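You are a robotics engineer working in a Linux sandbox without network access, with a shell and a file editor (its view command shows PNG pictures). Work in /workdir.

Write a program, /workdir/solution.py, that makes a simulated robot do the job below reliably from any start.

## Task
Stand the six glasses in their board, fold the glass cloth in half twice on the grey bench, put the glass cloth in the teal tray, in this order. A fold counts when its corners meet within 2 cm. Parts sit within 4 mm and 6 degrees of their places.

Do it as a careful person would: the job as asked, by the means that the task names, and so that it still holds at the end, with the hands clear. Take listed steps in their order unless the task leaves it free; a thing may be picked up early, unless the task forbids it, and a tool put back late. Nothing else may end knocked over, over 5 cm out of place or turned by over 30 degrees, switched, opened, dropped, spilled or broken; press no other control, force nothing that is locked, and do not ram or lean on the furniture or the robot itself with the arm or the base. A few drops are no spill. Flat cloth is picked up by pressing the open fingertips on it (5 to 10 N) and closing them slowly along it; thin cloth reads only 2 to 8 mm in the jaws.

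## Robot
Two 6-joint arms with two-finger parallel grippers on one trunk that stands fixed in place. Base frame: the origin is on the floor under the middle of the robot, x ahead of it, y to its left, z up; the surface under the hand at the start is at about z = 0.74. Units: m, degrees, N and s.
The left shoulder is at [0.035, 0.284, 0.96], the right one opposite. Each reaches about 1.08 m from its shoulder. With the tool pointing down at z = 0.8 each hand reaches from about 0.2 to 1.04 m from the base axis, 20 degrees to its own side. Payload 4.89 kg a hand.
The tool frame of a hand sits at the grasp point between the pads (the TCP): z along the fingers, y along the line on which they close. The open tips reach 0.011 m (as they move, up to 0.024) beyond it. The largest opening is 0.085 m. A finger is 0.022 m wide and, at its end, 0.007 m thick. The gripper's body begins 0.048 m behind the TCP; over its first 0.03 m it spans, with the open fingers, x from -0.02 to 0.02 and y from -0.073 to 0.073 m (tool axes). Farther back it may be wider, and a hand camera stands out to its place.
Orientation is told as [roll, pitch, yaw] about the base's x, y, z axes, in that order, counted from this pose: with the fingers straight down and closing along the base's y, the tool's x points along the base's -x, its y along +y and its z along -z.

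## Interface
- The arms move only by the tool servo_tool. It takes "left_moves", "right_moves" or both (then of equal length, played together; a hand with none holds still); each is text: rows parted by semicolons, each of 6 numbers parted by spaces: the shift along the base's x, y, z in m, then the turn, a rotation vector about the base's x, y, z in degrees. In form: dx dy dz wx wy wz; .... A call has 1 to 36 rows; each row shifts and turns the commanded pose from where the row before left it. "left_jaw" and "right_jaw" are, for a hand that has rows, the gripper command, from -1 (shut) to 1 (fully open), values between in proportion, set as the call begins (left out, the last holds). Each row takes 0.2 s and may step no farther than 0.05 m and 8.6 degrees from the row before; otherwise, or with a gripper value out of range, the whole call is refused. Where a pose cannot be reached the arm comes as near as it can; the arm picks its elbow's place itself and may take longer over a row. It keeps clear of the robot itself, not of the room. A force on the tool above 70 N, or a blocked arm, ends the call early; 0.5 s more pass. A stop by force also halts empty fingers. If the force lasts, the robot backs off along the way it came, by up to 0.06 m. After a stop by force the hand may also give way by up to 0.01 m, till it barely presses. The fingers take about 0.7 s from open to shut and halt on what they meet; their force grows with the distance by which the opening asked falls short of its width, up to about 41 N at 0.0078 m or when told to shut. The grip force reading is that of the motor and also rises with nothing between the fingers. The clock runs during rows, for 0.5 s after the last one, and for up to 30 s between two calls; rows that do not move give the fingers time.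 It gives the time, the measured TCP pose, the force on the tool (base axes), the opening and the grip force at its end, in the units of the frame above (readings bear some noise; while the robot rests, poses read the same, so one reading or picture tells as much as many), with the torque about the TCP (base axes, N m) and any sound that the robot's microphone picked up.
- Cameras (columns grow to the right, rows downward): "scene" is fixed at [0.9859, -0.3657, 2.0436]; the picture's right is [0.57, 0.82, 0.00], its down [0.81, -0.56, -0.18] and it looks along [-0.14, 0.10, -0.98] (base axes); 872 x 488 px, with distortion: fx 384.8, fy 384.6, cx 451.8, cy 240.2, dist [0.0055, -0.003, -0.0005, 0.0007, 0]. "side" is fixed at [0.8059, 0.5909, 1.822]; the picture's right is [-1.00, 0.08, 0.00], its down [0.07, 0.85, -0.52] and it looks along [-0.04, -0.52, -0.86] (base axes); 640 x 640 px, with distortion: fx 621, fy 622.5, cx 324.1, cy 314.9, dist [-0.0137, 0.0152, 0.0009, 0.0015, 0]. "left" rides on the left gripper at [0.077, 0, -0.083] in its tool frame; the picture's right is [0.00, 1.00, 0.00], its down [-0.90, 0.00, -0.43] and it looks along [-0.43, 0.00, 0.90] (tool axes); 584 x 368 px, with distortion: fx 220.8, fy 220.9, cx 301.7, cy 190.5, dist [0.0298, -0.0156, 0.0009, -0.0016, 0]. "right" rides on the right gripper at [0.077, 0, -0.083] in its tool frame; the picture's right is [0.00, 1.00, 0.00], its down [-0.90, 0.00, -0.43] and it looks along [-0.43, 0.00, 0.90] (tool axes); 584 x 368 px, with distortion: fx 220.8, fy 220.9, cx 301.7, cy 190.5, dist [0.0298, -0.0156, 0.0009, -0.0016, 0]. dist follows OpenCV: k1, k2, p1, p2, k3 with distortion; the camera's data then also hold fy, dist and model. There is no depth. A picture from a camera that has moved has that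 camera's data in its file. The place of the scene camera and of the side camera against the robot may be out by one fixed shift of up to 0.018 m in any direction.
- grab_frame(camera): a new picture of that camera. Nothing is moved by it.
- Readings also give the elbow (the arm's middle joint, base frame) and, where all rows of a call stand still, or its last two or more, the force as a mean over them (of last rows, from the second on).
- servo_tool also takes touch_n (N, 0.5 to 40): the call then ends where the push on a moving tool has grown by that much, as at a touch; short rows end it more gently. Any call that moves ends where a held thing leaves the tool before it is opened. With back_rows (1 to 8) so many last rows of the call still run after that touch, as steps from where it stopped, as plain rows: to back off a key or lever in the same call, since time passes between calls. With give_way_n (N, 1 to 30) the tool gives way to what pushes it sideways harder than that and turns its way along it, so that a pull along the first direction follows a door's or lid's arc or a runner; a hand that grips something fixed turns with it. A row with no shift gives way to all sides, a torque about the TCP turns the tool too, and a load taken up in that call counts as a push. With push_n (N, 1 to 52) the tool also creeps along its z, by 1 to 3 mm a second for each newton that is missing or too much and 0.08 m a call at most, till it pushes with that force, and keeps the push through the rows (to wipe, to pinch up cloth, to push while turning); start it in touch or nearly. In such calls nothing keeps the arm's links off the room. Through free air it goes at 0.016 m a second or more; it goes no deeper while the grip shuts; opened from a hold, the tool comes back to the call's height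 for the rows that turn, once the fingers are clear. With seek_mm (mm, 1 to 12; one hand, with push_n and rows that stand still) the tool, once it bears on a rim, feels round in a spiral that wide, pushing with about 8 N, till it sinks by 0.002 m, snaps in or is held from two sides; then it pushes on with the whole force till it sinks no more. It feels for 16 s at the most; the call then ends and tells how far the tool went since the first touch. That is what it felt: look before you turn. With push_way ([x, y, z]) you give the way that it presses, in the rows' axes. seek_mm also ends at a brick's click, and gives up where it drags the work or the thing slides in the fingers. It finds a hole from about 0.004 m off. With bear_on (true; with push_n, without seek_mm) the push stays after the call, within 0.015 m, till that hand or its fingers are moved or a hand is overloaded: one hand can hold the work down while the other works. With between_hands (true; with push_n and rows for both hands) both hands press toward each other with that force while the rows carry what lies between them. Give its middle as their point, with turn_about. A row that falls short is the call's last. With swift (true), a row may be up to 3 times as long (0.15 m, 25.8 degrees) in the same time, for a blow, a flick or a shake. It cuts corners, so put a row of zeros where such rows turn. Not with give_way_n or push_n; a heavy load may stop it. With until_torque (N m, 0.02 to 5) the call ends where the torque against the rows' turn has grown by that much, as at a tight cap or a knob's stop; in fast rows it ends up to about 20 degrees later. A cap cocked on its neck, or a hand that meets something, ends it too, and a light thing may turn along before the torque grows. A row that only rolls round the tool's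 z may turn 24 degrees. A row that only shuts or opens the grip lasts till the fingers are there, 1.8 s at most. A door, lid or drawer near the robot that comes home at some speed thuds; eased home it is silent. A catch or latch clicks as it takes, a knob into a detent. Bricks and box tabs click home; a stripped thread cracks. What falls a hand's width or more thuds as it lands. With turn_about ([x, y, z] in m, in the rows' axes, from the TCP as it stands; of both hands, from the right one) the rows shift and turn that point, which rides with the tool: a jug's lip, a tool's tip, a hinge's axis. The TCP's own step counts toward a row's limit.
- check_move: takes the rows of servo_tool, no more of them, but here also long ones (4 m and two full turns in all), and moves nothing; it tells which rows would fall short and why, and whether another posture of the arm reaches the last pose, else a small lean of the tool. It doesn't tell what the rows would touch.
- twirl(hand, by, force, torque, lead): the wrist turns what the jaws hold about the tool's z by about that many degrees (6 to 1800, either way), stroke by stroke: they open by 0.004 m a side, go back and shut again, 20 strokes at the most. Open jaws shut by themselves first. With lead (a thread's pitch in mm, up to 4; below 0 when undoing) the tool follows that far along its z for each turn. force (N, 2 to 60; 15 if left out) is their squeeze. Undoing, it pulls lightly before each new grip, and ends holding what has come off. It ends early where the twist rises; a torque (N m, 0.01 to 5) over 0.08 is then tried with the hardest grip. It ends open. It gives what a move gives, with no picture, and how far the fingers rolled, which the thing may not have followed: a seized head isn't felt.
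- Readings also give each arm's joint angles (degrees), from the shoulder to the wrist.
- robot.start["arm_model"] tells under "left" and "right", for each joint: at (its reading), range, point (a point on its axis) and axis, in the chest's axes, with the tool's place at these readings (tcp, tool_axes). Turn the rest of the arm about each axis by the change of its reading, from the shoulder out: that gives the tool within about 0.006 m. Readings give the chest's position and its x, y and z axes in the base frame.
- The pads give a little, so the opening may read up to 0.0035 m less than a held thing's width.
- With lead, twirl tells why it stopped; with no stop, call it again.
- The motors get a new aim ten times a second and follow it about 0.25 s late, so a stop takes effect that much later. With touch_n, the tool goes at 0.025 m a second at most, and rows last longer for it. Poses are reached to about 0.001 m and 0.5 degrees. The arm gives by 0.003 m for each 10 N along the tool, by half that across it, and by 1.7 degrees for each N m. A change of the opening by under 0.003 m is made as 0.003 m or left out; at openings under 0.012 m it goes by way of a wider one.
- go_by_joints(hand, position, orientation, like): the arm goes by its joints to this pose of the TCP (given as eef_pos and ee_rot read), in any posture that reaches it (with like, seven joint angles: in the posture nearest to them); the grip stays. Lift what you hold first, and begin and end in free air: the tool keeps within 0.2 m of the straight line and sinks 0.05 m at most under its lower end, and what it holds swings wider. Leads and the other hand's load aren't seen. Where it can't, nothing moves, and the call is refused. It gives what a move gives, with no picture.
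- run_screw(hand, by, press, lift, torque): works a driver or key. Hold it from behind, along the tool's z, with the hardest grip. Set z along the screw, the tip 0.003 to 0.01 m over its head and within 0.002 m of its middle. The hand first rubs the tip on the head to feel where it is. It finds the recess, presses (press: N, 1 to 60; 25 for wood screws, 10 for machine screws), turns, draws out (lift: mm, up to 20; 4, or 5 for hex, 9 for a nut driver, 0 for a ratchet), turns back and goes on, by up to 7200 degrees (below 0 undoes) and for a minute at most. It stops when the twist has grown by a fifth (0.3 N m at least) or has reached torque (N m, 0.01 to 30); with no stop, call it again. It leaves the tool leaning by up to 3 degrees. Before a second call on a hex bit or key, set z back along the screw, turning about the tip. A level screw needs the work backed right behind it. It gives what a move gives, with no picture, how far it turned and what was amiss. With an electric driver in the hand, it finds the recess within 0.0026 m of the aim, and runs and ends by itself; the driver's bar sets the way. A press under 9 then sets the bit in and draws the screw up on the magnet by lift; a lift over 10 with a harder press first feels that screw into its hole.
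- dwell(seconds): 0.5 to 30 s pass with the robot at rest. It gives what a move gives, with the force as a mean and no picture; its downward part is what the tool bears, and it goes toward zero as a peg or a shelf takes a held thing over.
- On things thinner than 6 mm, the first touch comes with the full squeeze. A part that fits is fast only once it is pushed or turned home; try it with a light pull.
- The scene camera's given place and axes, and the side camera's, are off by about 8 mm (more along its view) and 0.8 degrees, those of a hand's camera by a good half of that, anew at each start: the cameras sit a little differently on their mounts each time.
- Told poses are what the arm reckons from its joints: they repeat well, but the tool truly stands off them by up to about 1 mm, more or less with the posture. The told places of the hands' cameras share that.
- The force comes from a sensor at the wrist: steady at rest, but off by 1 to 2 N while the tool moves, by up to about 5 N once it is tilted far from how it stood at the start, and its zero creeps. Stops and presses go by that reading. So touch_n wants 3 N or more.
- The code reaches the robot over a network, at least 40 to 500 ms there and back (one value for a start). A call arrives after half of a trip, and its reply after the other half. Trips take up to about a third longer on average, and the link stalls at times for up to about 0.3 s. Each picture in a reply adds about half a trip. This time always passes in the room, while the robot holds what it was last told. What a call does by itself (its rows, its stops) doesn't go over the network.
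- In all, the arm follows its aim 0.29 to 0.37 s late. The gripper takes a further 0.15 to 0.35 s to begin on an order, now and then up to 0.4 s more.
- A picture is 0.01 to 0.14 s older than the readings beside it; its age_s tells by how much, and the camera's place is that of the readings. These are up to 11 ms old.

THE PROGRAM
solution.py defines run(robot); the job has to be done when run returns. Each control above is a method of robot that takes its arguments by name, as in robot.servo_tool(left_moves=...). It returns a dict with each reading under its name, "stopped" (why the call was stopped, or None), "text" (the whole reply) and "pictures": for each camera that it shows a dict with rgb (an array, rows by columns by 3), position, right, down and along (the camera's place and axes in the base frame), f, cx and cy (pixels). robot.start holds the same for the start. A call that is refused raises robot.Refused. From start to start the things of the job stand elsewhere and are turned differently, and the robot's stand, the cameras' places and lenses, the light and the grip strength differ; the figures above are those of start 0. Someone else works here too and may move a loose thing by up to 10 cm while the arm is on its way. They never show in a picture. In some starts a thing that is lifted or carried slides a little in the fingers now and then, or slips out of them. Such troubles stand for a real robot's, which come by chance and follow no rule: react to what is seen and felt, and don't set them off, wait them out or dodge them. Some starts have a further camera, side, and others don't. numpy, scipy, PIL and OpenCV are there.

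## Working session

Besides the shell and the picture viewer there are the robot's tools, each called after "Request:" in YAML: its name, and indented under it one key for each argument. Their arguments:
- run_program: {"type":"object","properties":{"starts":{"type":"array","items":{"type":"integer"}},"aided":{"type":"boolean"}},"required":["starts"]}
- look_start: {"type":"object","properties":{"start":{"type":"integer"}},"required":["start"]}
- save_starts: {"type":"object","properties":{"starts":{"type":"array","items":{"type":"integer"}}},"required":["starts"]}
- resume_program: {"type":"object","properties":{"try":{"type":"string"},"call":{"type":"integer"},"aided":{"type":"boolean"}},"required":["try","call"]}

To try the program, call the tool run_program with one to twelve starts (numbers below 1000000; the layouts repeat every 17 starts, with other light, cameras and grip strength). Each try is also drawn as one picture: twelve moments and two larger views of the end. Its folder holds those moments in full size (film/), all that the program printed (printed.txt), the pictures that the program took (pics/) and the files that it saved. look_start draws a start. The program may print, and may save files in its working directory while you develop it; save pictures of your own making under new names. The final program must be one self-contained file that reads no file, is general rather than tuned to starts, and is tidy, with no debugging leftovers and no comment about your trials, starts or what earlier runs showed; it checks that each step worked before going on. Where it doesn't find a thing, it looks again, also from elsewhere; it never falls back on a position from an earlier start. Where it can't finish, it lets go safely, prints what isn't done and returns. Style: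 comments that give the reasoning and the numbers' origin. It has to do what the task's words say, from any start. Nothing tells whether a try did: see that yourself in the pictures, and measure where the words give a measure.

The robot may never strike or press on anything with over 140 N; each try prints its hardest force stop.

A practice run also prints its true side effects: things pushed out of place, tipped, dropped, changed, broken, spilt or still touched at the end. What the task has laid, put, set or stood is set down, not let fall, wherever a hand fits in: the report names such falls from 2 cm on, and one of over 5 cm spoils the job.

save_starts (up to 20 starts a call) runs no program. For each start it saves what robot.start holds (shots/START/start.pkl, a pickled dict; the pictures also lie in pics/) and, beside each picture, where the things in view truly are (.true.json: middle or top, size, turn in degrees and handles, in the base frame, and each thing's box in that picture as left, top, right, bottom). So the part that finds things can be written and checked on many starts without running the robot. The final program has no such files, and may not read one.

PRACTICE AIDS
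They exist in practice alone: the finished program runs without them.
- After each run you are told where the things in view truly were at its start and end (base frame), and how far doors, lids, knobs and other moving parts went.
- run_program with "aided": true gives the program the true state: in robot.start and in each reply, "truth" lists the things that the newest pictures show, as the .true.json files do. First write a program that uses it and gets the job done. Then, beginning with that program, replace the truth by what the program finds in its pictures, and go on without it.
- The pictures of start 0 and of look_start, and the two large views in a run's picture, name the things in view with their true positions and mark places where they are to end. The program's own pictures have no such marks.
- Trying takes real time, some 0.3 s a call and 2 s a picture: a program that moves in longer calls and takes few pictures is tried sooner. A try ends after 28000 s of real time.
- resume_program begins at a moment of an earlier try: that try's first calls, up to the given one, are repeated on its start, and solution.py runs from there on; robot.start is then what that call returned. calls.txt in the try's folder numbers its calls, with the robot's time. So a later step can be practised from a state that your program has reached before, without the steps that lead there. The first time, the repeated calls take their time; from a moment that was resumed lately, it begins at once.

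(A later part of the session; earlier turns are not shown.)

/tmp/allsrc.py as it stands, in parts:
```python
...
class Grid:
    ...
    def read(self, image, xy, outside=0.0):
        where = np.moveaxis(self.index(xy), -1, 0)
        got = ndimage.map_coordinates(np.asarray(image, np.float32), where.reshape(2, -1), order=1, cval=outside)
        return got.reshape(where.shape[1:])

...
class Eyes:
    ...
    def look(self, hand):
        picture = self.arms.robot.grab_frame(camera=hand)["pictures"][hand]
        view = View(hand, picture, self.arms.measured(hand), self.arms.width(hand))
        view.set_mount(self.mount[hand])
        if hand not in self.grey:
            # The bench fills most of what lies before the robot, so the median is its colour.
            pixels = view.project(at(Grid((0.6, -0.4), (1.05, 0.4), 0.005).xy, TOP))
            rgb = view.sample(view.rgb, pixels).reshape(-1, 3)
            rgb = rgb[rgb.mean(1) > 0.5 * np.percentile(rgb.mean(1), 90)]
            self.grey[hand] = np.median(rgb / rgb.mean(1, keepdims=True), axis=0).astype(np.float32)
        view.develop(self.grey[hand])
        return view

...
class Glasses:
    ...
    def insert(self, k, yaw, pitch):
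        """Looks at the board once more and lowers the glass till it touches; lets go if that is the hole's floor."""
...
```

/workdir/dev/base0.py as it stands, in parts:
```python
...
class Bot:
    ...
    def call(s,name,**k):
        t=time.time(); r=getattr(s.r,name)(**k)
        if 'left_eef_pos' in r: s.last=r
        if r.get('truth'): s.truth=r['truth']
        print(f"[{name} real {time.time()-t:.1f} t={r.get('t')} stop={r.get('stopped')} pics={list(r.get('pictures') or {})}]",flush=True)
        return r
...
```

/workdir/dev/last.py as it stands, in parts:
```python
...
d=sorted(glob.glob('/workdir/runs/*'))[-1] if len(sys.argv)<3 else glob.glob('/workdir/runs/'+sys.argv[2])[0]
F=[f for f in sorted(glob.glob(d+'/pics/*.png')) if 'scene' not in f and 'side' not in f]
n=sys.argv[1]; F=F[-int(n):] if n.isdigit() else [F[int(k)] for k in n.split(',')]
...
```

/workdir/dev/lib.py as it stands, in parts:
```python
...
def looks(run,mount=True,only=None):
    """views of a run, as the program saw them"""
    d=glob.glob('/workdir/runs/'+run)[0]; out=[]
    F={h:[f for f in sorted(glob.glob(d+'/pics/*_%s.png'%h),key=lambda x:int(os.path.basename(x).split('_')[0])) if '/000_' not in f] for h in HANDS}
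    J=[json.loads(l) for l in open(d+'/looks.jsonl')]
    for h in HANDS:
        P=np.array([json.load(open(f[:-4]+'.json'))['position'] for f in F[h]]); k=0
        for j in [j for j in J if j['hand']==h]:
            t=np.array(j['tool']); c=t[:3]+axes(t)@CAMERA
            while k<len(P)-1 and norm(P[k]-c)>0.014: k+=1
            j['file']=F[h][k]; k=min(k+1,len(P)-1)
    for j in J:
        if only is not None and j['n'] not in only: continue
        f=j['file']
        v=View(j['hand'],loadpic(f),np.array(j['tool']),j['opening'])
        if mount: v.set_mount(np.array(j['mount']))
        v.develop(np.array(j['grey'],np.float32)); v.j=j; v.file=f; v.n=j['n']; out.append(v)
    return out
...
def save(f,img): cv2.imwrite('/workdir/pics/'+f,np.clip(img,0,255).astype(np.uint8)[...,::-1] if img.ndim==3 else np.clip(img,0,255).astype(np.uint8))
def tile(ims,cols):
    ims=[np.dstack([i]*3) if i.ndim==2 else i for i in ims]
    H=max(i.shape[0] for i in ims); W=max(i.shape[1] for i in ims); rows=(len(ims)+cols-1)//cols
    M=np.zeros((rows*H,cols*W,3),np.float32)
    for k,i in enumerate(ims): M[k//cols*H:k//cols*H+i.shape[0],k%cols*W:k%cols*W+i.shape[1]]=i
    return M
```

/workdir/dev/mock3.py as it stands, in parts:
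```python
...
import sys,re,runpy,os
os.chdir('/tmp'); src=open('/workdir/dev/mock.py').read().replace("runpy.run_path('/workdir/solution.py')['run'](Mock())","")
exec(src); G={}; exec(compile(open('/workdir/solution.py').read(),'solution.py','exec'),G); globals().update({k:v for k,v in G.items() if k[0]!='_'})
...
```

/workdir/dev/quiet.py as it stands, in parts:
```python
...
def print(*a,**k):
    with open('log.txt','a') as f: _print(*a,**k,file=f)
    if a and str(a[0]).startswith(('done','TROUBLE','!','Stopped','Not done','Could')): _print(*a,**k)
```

```bash
cd /workdir; cat > dev/near.py <<'E'
"""near.py run:call[:hand] ... : the hand picture taken at about that call of the program"""
import sys,glob,os,re; sys.path.insert(0,'/workdir/dev')
from lib import *
ims=[]
for a in sys.argv[1:]:
    p=a.split(':'); d=glob.glob('/workdir/runs/'+p[0])[0]; n=int(p[1]); cam=p[2]
    calls=[l.split() for l in open(d+'/calls.txt') if l[0].isdigit()]
    k=sum(1 for c in calls if int(c[0])<=n and 'grab_frame' in c[3])
    F=sorted([f for f in glob.glob(d+'/pics/*.png') if '/000_' not in f],key=lambda x:int(os.path.basename(x).split('_')[0]))
    near=[f for f in F[max(0,k-3):k+2] if f.endswith(cam+'.png')]; f=F[k-1] if F[k-1].endswith(cam+'.png') else near[-1]
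    im=cv2.imread(f)[...,::-1].astype(float)[:,60:540]
    im=np.ascontiguousarray(np.clip(255*(im/np.percentile(im,99))**0.8,0,255).astype(np.uint8)); cv2.putText(im,a[-16:]+' '+f.split('/')[-1][:4],(5,20),0,0.6,(255,255,0),2); ims.append(im)
save('a.png',tile(ims,3))
E
grep -E "\] (under|risen|shut)" runs/074_start120/log.txt | head -3 | cut -c1-30; grep -E "\] (found|free)" runs/074_start119/log.txt | cut -c1-28 | tr '\n' ' '; grep -E "\] (found|free)" runs/074_start124/log.txt | cut -c1-6 | tr '\n' ' '; grep -n -m4 -E "\] found|corner" runs/074_start126/log.txt | cut -c1-60; ls runs/074_start120/pics | wc -l; head -5 runs/074_start120/calls.txt; ls runs/074_start120/pics | sed -n 20,30p
```

```text
[226 t=447 real=941] under gap
[229 t=450 real=950] risen gap
[232 t=454 real=960] shut gaps
[135 t=227 real=289] found [ [174 t=309 real=538] found [ [196 t=355 real=654] found [ [229 t=417 real=816] found [ [249 t=457 real=893] found g [268 t=487 real=962] found x [278 t=500 real=988] found x [302 t=547 real=1130] free x [307 t=555 real=1139] found  [346 t=640 real=1382] found  [368 t=681 real=1486] found  [388 t=725 real=1559] found  [407 t=754 real=1624] found  [444 t=837 real=1860] found  [465 t=877 real=1961] found  [517 t=980 real=2220] found  [121 t [163 t [186 t [206 t [248 t [271 t [291 t [310 t [320 t [330 t [354 t [359 t [401 t [421 t [441 t [461 t [480 t [490 t [514 t [519 t [559 t 45:[121 t=221 real=260] found [[0.639, 0.025, 0.749], [0.738
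47:  corner [ 0.7279 -0.0772] -21
50:[133 t=239 real=284] found [[0.639, 0.025, 0.749], [0.738
52:  corner [ 0.728  -0.0773] -21
278
1 1.8 s servo_tool
2 1.9 s grab_frame
3 2.2 s grab_frame
4 4.9 s servo_tool
5 5.1 s grab_frame
013_right.png
016_right.json
016_right.png
018_right.json
018_right.png
022_left.json
022_left.png
025_left.json
025_left.png
027_left.json
027_left.png
```

```bash
cd /workdir; cat > /tmp/t2.py <<'E'
import re,glob,numpy as np
np.set_printoptions(linewidth=200)
for f in sorted(glob.glob('runs/07[24]*/log.txt')):
    L=open(f).read().split('\n')
    for i,l in enumerate(L):
        if '] over x' in l:
            g=lambda l:np.array([np.array(m.split(),int) for m in re.findall(r'[xyz]\[([^\]]*)\]',l)])+1000*np.array(re.search(r'at \[([^\]]*)\]',l).group(1).split(),float)[:,None]
            P=g(l); o=np.argsort(P[2])
            nx=[k for k in L[i+1:i+8] if 'found x' in k]
            if not nx: continue
            Q=g(nx[0]); fa=[k for k in L[i-4:i] if 'faces' in k][0]; ft=np.array(re.search(r'\[([^\]]*)\]',fa).group(1).split(),float)*1000
            def left(tag):
                k=[k for k in L[i-9:i] if '] %s gaps'%tag in k][-1]; a=[np.array(m.split(),float) for m in re.findall(r'\[([^\]]*)\]',k)[1:]]
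                j=0 if a[1][1]>a[3][1] else 2; return a[j],a[j+1]*1000,a[2-j],a[3-j]*1000
            u,s=left('under'),left('shut'); st=[k for k in L[i-16:i] if k.startswith('  strip')][-1]; R=np.array(re.search(r'\[([^\]]*)\]',st).group(1).split(),float)*1000
            lo=o[:2][np.argsort(Q[2,o[:2]])]; hi=o[2:][np.argsort(P[1,o[2:]])]; o=np.r_[lo,hi]
            I=lambda v:np.round(v).astype(int)
            print(f[7:8],f[14:17],fa[8:11],'Lgap',I(u[0]),'Lx,y-tip',I(u[1]-ft[:2]),'shut',I(s[0]),I(s[1]-ft[:2]),'| over y',I(P[1,o]-R[1]),'z',I(P[2,o[2:]]-740),'| end y',I(Q[1,o]-R[1]),'x',I(Q[0,o]-R[0]),'z',I(Q[2,o]-740))
E
python3 /tmp/t2.py; python3 dev/near.py 074_start120:226:left 074_start120:229:left 074_start120:232:left 074_start125:211:left 074_start125:213:left 074_start127:233:left; grep -E "\] (shut|over)" runs/074_start12[57]/log.txt | cut -c1-50
```

```text
2 102 2.4 Lgap [-2 -3  2] Lx,y-tip [-59  36] shut [-1 -8  5] [-54  20] | over y [-3 -3  7  9] z [20 16] | end y [-3 -3  8  9] x [6 4 3 2] z [1 5 6 4]
2 104 2.8 Lgap [-10   6  11] Lx,y-tip [-52  41] shut [-13  -1   6] [-39  33] | over y [ 2  2 12 18] z [41 51] | end y [4 2 6 6] x [ 1  0  4 10] z [ 1  9  9 16]
2 105 2.3 Lgap [0 0 3] Lx,y-tip [-53  40] shut [-1 -9 14] [-49  24] | over y [ 4  0 -2  6] z [23 31] | end y [ 4  1 -3  1] x [2 4 5 4] z [1 2 2 6]
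2 107 2.7 Lgap [4 9 1] Lx,y-tip [-49  45] shut [9 1 5] [-36  29] | over y [ 4  4  6 14] z [30 51] | end y [ 4  2  2 -6] x [ 4  5  3 16] z [0 7 9 6]
2 107 2.4 Lgap [-5 -8  7] Lx,y-tip [-50  34] shut [ 5  8 10] [-50  18] | over y [-10   0   6  16] z [30 23] | end y [-11   0   3  16] x [7 3 9 6] z [ 1 10 13  7]
2 109 3.2 Lgap [-2 -2  5] Lx,y-tip [-57  38] shut [-22 -23  54] [-52   6] | over y [-4  4 -3 61] z [10 26] | end y [-4  4 -3 -6] x [2 0 3 0] z [1 1 4 7]
2 110 2.7 Lgap [-1  3  9] Lx,y-tip [-51  39] shut [-8  1 42] [-43  23] | over y [  5   3 -10  33] z [28 36] | end y [  5   3 -11 -10] x [3 2 6 5] z [ 1  3  2 15]
2 111 2.5 Lgap [-3 -4  1] Lx,y-tip [-54  31] shut [-2  2  8] [-45  28] | over y [-9  2  8 18] z [35 39] | end y [-10   1   2  10] x [12  3  5  3] z [ 1  6 14 16]
2 112 3.0 Lgap [-2 -1  5] Lx,y-tip [-49  39] shut [-7 -7  7] [-41  31] | over y [ 4  3  3 11] z [28 44] | end y [4 1 1 1] x [ 4  6  7 12] z [ 1  9 11 18]
2 112 3.0 Lgap [-1  2  4] Lx,y-tip [-50  39] shut [-9 10 30] [-41  20] | over y [ 3  3 -4 30] z [34 35] | end y [ 3  1 -8 -4] x [2 3 3 7] z [ 1  8 11 21]
2 114 2.4 Lgap [1 0 2] Lx,y-tip [-54  41] shut [ 0 -1  2] [-47  34] | over y [ 2 -1 10 10] z [30 32] | end y [ 1 -2  4  5] x [-4 -3  4  4] z [ 2  3 13 16]
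2 115 2.4 Lgap [ 0 -2  3] Lx,y-tip [-48  39] shut [-3  0  1] [-41  32] | over y [ 9  3  5 11] z [37 38] | end y [ 8  4 -2  7] x [4 2 8 4] z [ 1 10 11 15]
2 118 2.4 Lgap [ 4  7 11] Lx,y-tip [-55  41] shut [0 2 6] [-49  33] | over y [-7 -1 -1 19] z [23 42] | end y [-6  0  0 11] x [ 3  0  2 -1] z [ 1  2 16 21]
4 119 2.3 Lgap [2 0 4] Lx,y-tip [-54  39] shut [-2 -5 11] [-53  28] | over y [-1  3  4  7] z [23 24] | end y [-1  2  4  6] x [-1  0  1 -3] z [ 0  5  7 10]
4 119 2.8 Lgap [-53  13   8] Lx,y-tip [-55  42] shut [ 44 -32   6] [-47  38] | over y [-2 10 -2 24] z [22 28] | end y [-2 10 -6 18] x [ 1 -1  6 52] z [ 1  1  5 14]
4 121 2.7 Lgap [-9 -5 10] Lx,y-tip [-44  43] shut [13  1  7] [-37  25] | over y [6 2 2 4] z [39 32] | end y [ 6  2 -6 -2] x [ 0  3 13  3] z [ 0  4 10  8]
4 122 2.6 Lgap [-1 -3  5] Lx,y-tip [-58  36] shut [ 3 -4  0] [-49  26] | over y [ 2 -5  5  7] z [17 24] | end y [ 2 -5  5  6] x [0 2 1 1] z [1 7 6 8]
4 124 2.4 Lgap [1 3 0] Lx,y-tip [-57  36] shut [0 4 4] [-53  30] | over y [-2 -4  6 20] z [25 41] | end y [-2 -4  2  8] x [8 0 1 1] z [1 4 8 8]
4 124 3.2 Lgap [-7 -2  6] Lx,y-tip [-46  40] shut [-18  -1   4] [-29  34] | over y [ 7  4  2 10] z [39 47] | end y [ 7  5 -5 -2] x [ 3  5  7 19] z [ 1  2 11 15]
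4 125 2.7 Lgap [-1  0  3] Lx,y-tip [-50  40] shut [-5 11 28] [-42  22] | over y [ 7  1 -7 28] z [36 44] | end y [  7   1 -12 -10] x [4 2 6 7] z [ 1  3  5 10]
4 127 2.3 Lgap [-1 -3  4] Lx,y-tip [-54  40] shut [-3  3  0] [-52  18] | over y [ 4  2 14 14] z [31 32] | end y [ 4  2 10 10] x [1 2 3 1] z [1 3 4 6]
4 129 2.7 Lgap [-3  3  6] Lx,y-tip [-47  30] shut [-16  -9   4] [-36  25] | over y [-1 -2 18 26] z [25 42] | end y [-2 -3 13 17] x [ 5  9  5 13] z [ 1  2 21 27]
4 131 2.3 Lgap [-3  2  3] Lx,y-tip [-53  40] shut [-5 -2  8] [-48  27] | over y [ 0  3 11 19] z [35 45] | end y [-1  2  5  6] x [-1  0  4  5] z [ 2  3 10 12]
4 133 2.8 Lgap [-6  1 13] Lx,y-tip [-42  28] shut [-8 -3 17] [-25  28] | over y [ 8 -2 15 32] z [45 47] | end y [ 8 -2 -5  2] x [ 3  7 17  4] z [ 1  1 21 22]
4 133 3.1 Lgap [ 1 -6  8] Lx,y-tip [-50  39] shut [14  3  2] [-30  33] | over y [3 0 8 9] z [51 45] | end y [  3   0 -11  -4] x [ 3  5 14  9] z [ 3  5 17 18]
4 135 2.9 Lgap [-2 -4  8] Lx,y-tip [-49  40] shut [-7  7 21] [-39  25] | over y [ 9 -1 -5 24] z [41 47] | end y [  8  -1 -13 -15] x [5 8 6 9] z [ 1  4  9 13]
runs/074_start125/log.txt:[211 t=418 real=779] shu
runs/074_start125/log.txt:[213 t=425 real=808] ove
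runs/074_start125/log.txt:[243 t=474 real=886] shu
runs/074_start125/log.txt:[279 t=534 real=970] shu
runs/074_start127/log.txt:[231 t=441 real=817] shu
runs/074_start127/log.txt:[233 t=447 real=842] ove
runs/074_start127/log.txt:[273 t=503 real=936] shu
```

View /workdir/pics/a.png

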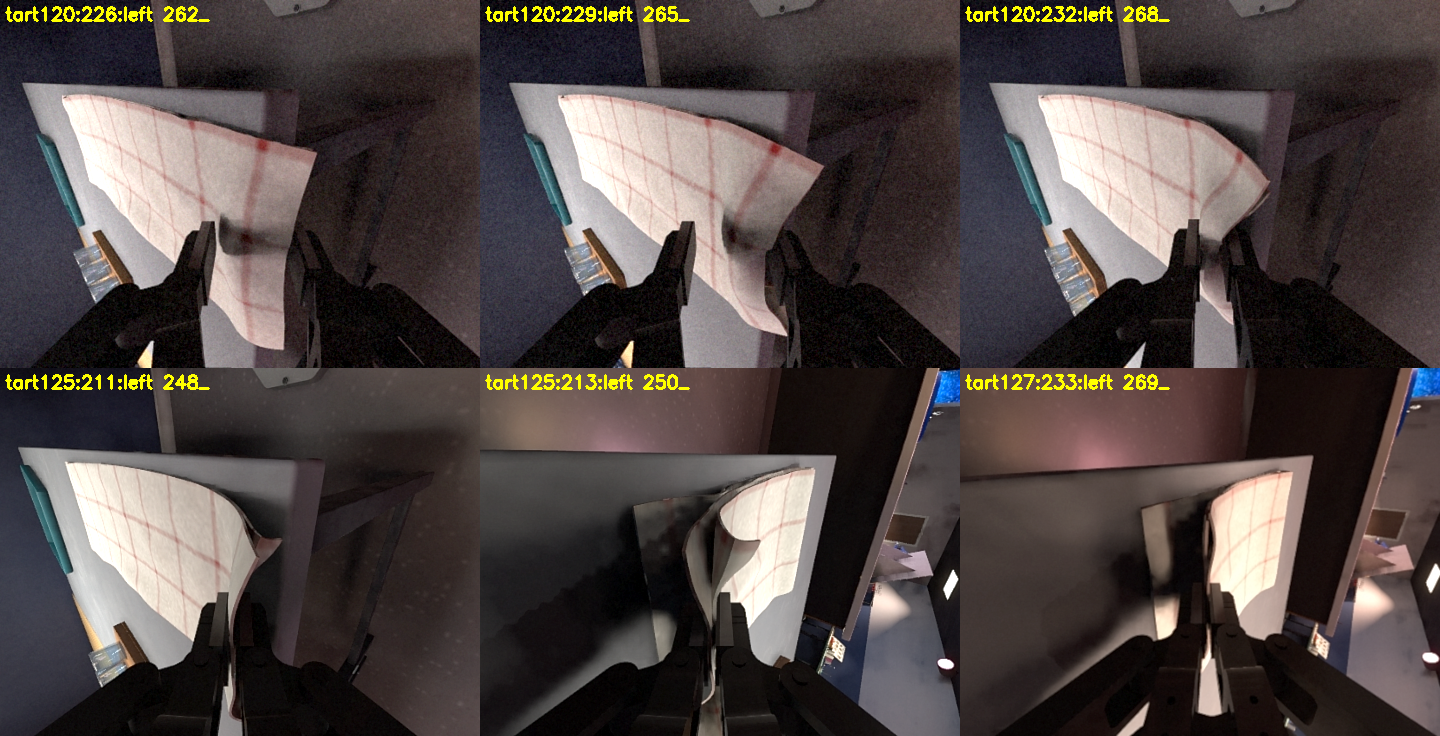

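```bash
cd /workdir; python3 dev/near.py 074_start119:299:right 074_start119:307:right 074_start124:359:right 074_start127:245:left 074_start127:255:left 074_start131:252:left; cat src/20_cam.py | sed -n 1,140p
```

```text
# ---------------------------------------------------------------- the cameras

class View:
    """One picture of a hand's camera, with the camera's place and the picture's colours.

    Colours are told as tints, logarithms of ratios of the channels against those of the bench's grey.
    Shade does not change them: wood reads yellow above 0.6, the cloth about 0.12, a glass about -0.15,
    and the tray reads red far below 0.
    """

    def __init__(self, hand, picture, tool, opening):
        self.hand, self.tool, self.opening = hand, tool, opening
        self.rgb = cv2.GaussianBlur(np.asarray(picture["rgb"])[..., :3].astype(np.float32), (0, 0), 0.6)
        self.focal = np.array([picture["f"], picture.get("fy", picture["f"])], float)
        self.centre = np.array([picture["cx"], picture["cy"]], float)
        self.dist = np.array(picture.get("dist", np.zeros(5)), float)
        self.told_place = np.array(picture["position"], float)
        told = np.stack([picture["right"], picture["down"], picture["along"]], 1)
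        self.told_axes = Rotation.from_matrix(told).as_matrix()
        self.set_mount(np.zeros(6))

    def set_mount(self, mount):
        """Corrects the told place by a shift (m) and a turn (radians) in the camera's axes."""
        self.place = self.told_place + self.told_axes @ mount[:3]
        self.axes = self.told_axes @ Rotation.from_rotvec(mount[3:]).as_matrix()

    def develop(self, grey):
        """Works out the tints, and the pixels that tell something: not black, not the hand's own fingers."""
        balanced = self.rgb / grey
        log = np.log(balanced + 4.0)
        self.yellow = (log[..., 0] + log[..., 1]) / 2 - log[..., 2]
        self.red = log[..., 0] - log[..., 1]
        self.light = balanced.mean(2) / np.percentile(balanced.mean(2), 75)
        self.unhidden = np.ones(self.light.shape, bool)
        self.unhidden[int(0.89 * len(self.light)):] = False         # the palm fills the lowest tenth
        self.clear = self.unhidden & (cv2.GaussianBlur(self.light, (0, 0), 1.0) > 0.2)
        for box in finger_boxes(self.opening):
            self.hide(self.tool[:3] + np.array(list(itertools.product(*box))) @ axes(self.tool).T)

    def hide(self, vertices, margin=4):
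        """Takes the pixels of a convex body, and a margin round it, out of those that count."""
        body = np.zeros(self.light.shape, np.uint8)
        cv2.fillConvexPoly(body, cv2.convexHull(self.project(vertices).astype(np.int32)), 1)
        self.unhidden &= cv2.dilate(body, np.ones((2 * margin + 1,) * 2, np.uint8)) == 0
        self.clear &= self.unhidden

    def project(self, points):
        """Pixels of points; those behind the camera or far outside its field go off the picture."""
        q = (np.asarray(points, float) - self.place) @ self.axes
        depth = np.maximum(q[..., 2], 1e-6)
        x, y = np.clip(q[..., 0] / depth, -9, 9), np.clip(q[..., 1] / depth, -9, 9)
        r2 = np.minimum(x * x + y * y, 3.0)             # the lens model holds to the picture's corners
        k1, k2, p1, p2, k3 = self.dist
        radial = 1 + r2 * (k1 + r2 * (k2 + r2 * k3))
        pixel = np.stack([x * radial + 2 * p1 * x * y + p2 * (r2 + 2 * x * x),
                          y * radial + p1 * (r2 + 2 * y * y) + 2 * p2 * x * y], -1) * self.focal + self.centre
        return np.where(q[..., 2:] > 1e-3, pixel, -1000.0)

    def shadow(self, points, z=TOP):
        """Where the lines of sight through points meet the level plane at height z."""
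        ray = np.asarray(points, float) - self.place
        return self.place[:2] + ray[..., :2] * (z - self.place[2]) / np.minimum(ray[..., 2:], -1e-3)

    @staticmethod
    def sample(image, pixels):
        """Values of an image at pixels; zero off the picture."""
        pixels = np.asarray(pixels, np.float32)
        flat = pixels.reshape(-1, 2)
        count = len(flat)
        flat = np.vstack([flat, np.zeros((1024 - count % 1024, 2), np.float32)]).reshape(-1, 1024, 2)
        got = cv2.remap(np.asarray(image, np.float32), flat, None, cv2.INTER_LINEAR)
        return got.reshape((-1,) + image.shape[2:])[:count].reshape(pixels.shape[:-1] + image.shape[2:])


class Grid:
    """Square cells on a level plane; a map on it has x down its rows and y along its columns."""

    def __init__(self, low, high, cell):
        self.low, self.cell = np.array(low, float), cell
        self.shape = tuple(np.ceil((np.array(high) - self.low) / cell).astype(int))
        self.xy = np.moveaxis(np.indices(self.shape), 0, -1) * cell + self.low

    def index(self, xy):
        return (np.asarray(xy)[..., :2] - self.low) / self.cell

    def read(self, image, xy, outside=0.0):
        where = np.moveaxis(self.index(xy), -1, 0)
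        got = ndimage.map_coordinates(np.asarray(image, np.float32), where.reshape(2, -1), order=1, cval=outside)
        return got.reshape(where.shape[1:])

    def peak(self, image):
        return self.xy[np.unravel_index(np.argmax(image), self.shape)]

    def fill(self, polygon):
        mask = np.zeros(self.shape, np.uint8)
        cv2.fillPoly(mask, [np.round(self.index(polygon)[:, ::-1] * 16).astype(np.int32)], 1, shift=4)
        return mask.astype(bool)

    def depth(self, mask):
        """The distance to a mask's border: above zero inside it, below zero outside."""
        if mask.all() or not mask.any():
            return np.where(mask, 1.0, -1.0)
        return (ndimage.distance_transform_edt(mask) - ndimage.distance_transform_edt(~mask)) * self.cell

    def mosaic(self, views, image_of, z, valid_of=lambda view: view.clear):
        """The mean of the views' images on the plane at height z, and the cells that any of them saw."""
        total, weight = np.zeros(self.shape), np.zeros(self.shape)
        points = at(self.xy, z)
        for view in views:
            pixels = view.project(points)
            # A view counts by the pixels that it spends on a cell.
            share = (view.sample(valid_of(view), pixels) > 0.99) / np.linalg.norm(points - view.place, axis=2) ** 3
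            total += share * view.sample(image_of(view), pixels)
            weight += share
        return total / np.maximum(weight, 1e-9), weight > 0


class Eyes:
    """Takes the pictures, and keeps each camera's mount and the colour that it gives the bench."""

    # The middle of what the fingers leave free lies 10 degrees from the tool's axis.
    SIGHT = np.array([-math.sin(math.radians(10)), 0.0, math.cos(math.radians(10))])

    def __init__(self, arms):
        self.arms = arms
        self.mount = {h: np.zeros(6) for h in HANDS}
        self.grey = {}

    def look(self, hand):
        picture = self.arms.robot.grab_frame(camera=hand)["pictures"][hand]
        view = View(hand, picture, self.arms.measured(hand), self.arms.width(hand))
        view.set_mount(self.mount[hand])
        if hand not in self.grey:
            # The bench fills most of what lies before the robot, so the median is its colour.
            pixels = view.project(at(Grid((0.6, -0.4), (1.05, 0.4), 0.005).xy, TOP))
            rgb = view.sample(view.rgb, pixels).reshape(-1, 3)
            rgb = rgb[rgb.mean(1) > 0.5 * np.percentile(rgb.mean(1), 90)]
            self.grey[hand] = np.median(rgb / rgb.mean(1, keepdims=True), axis=0).astype(np.float32)
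```

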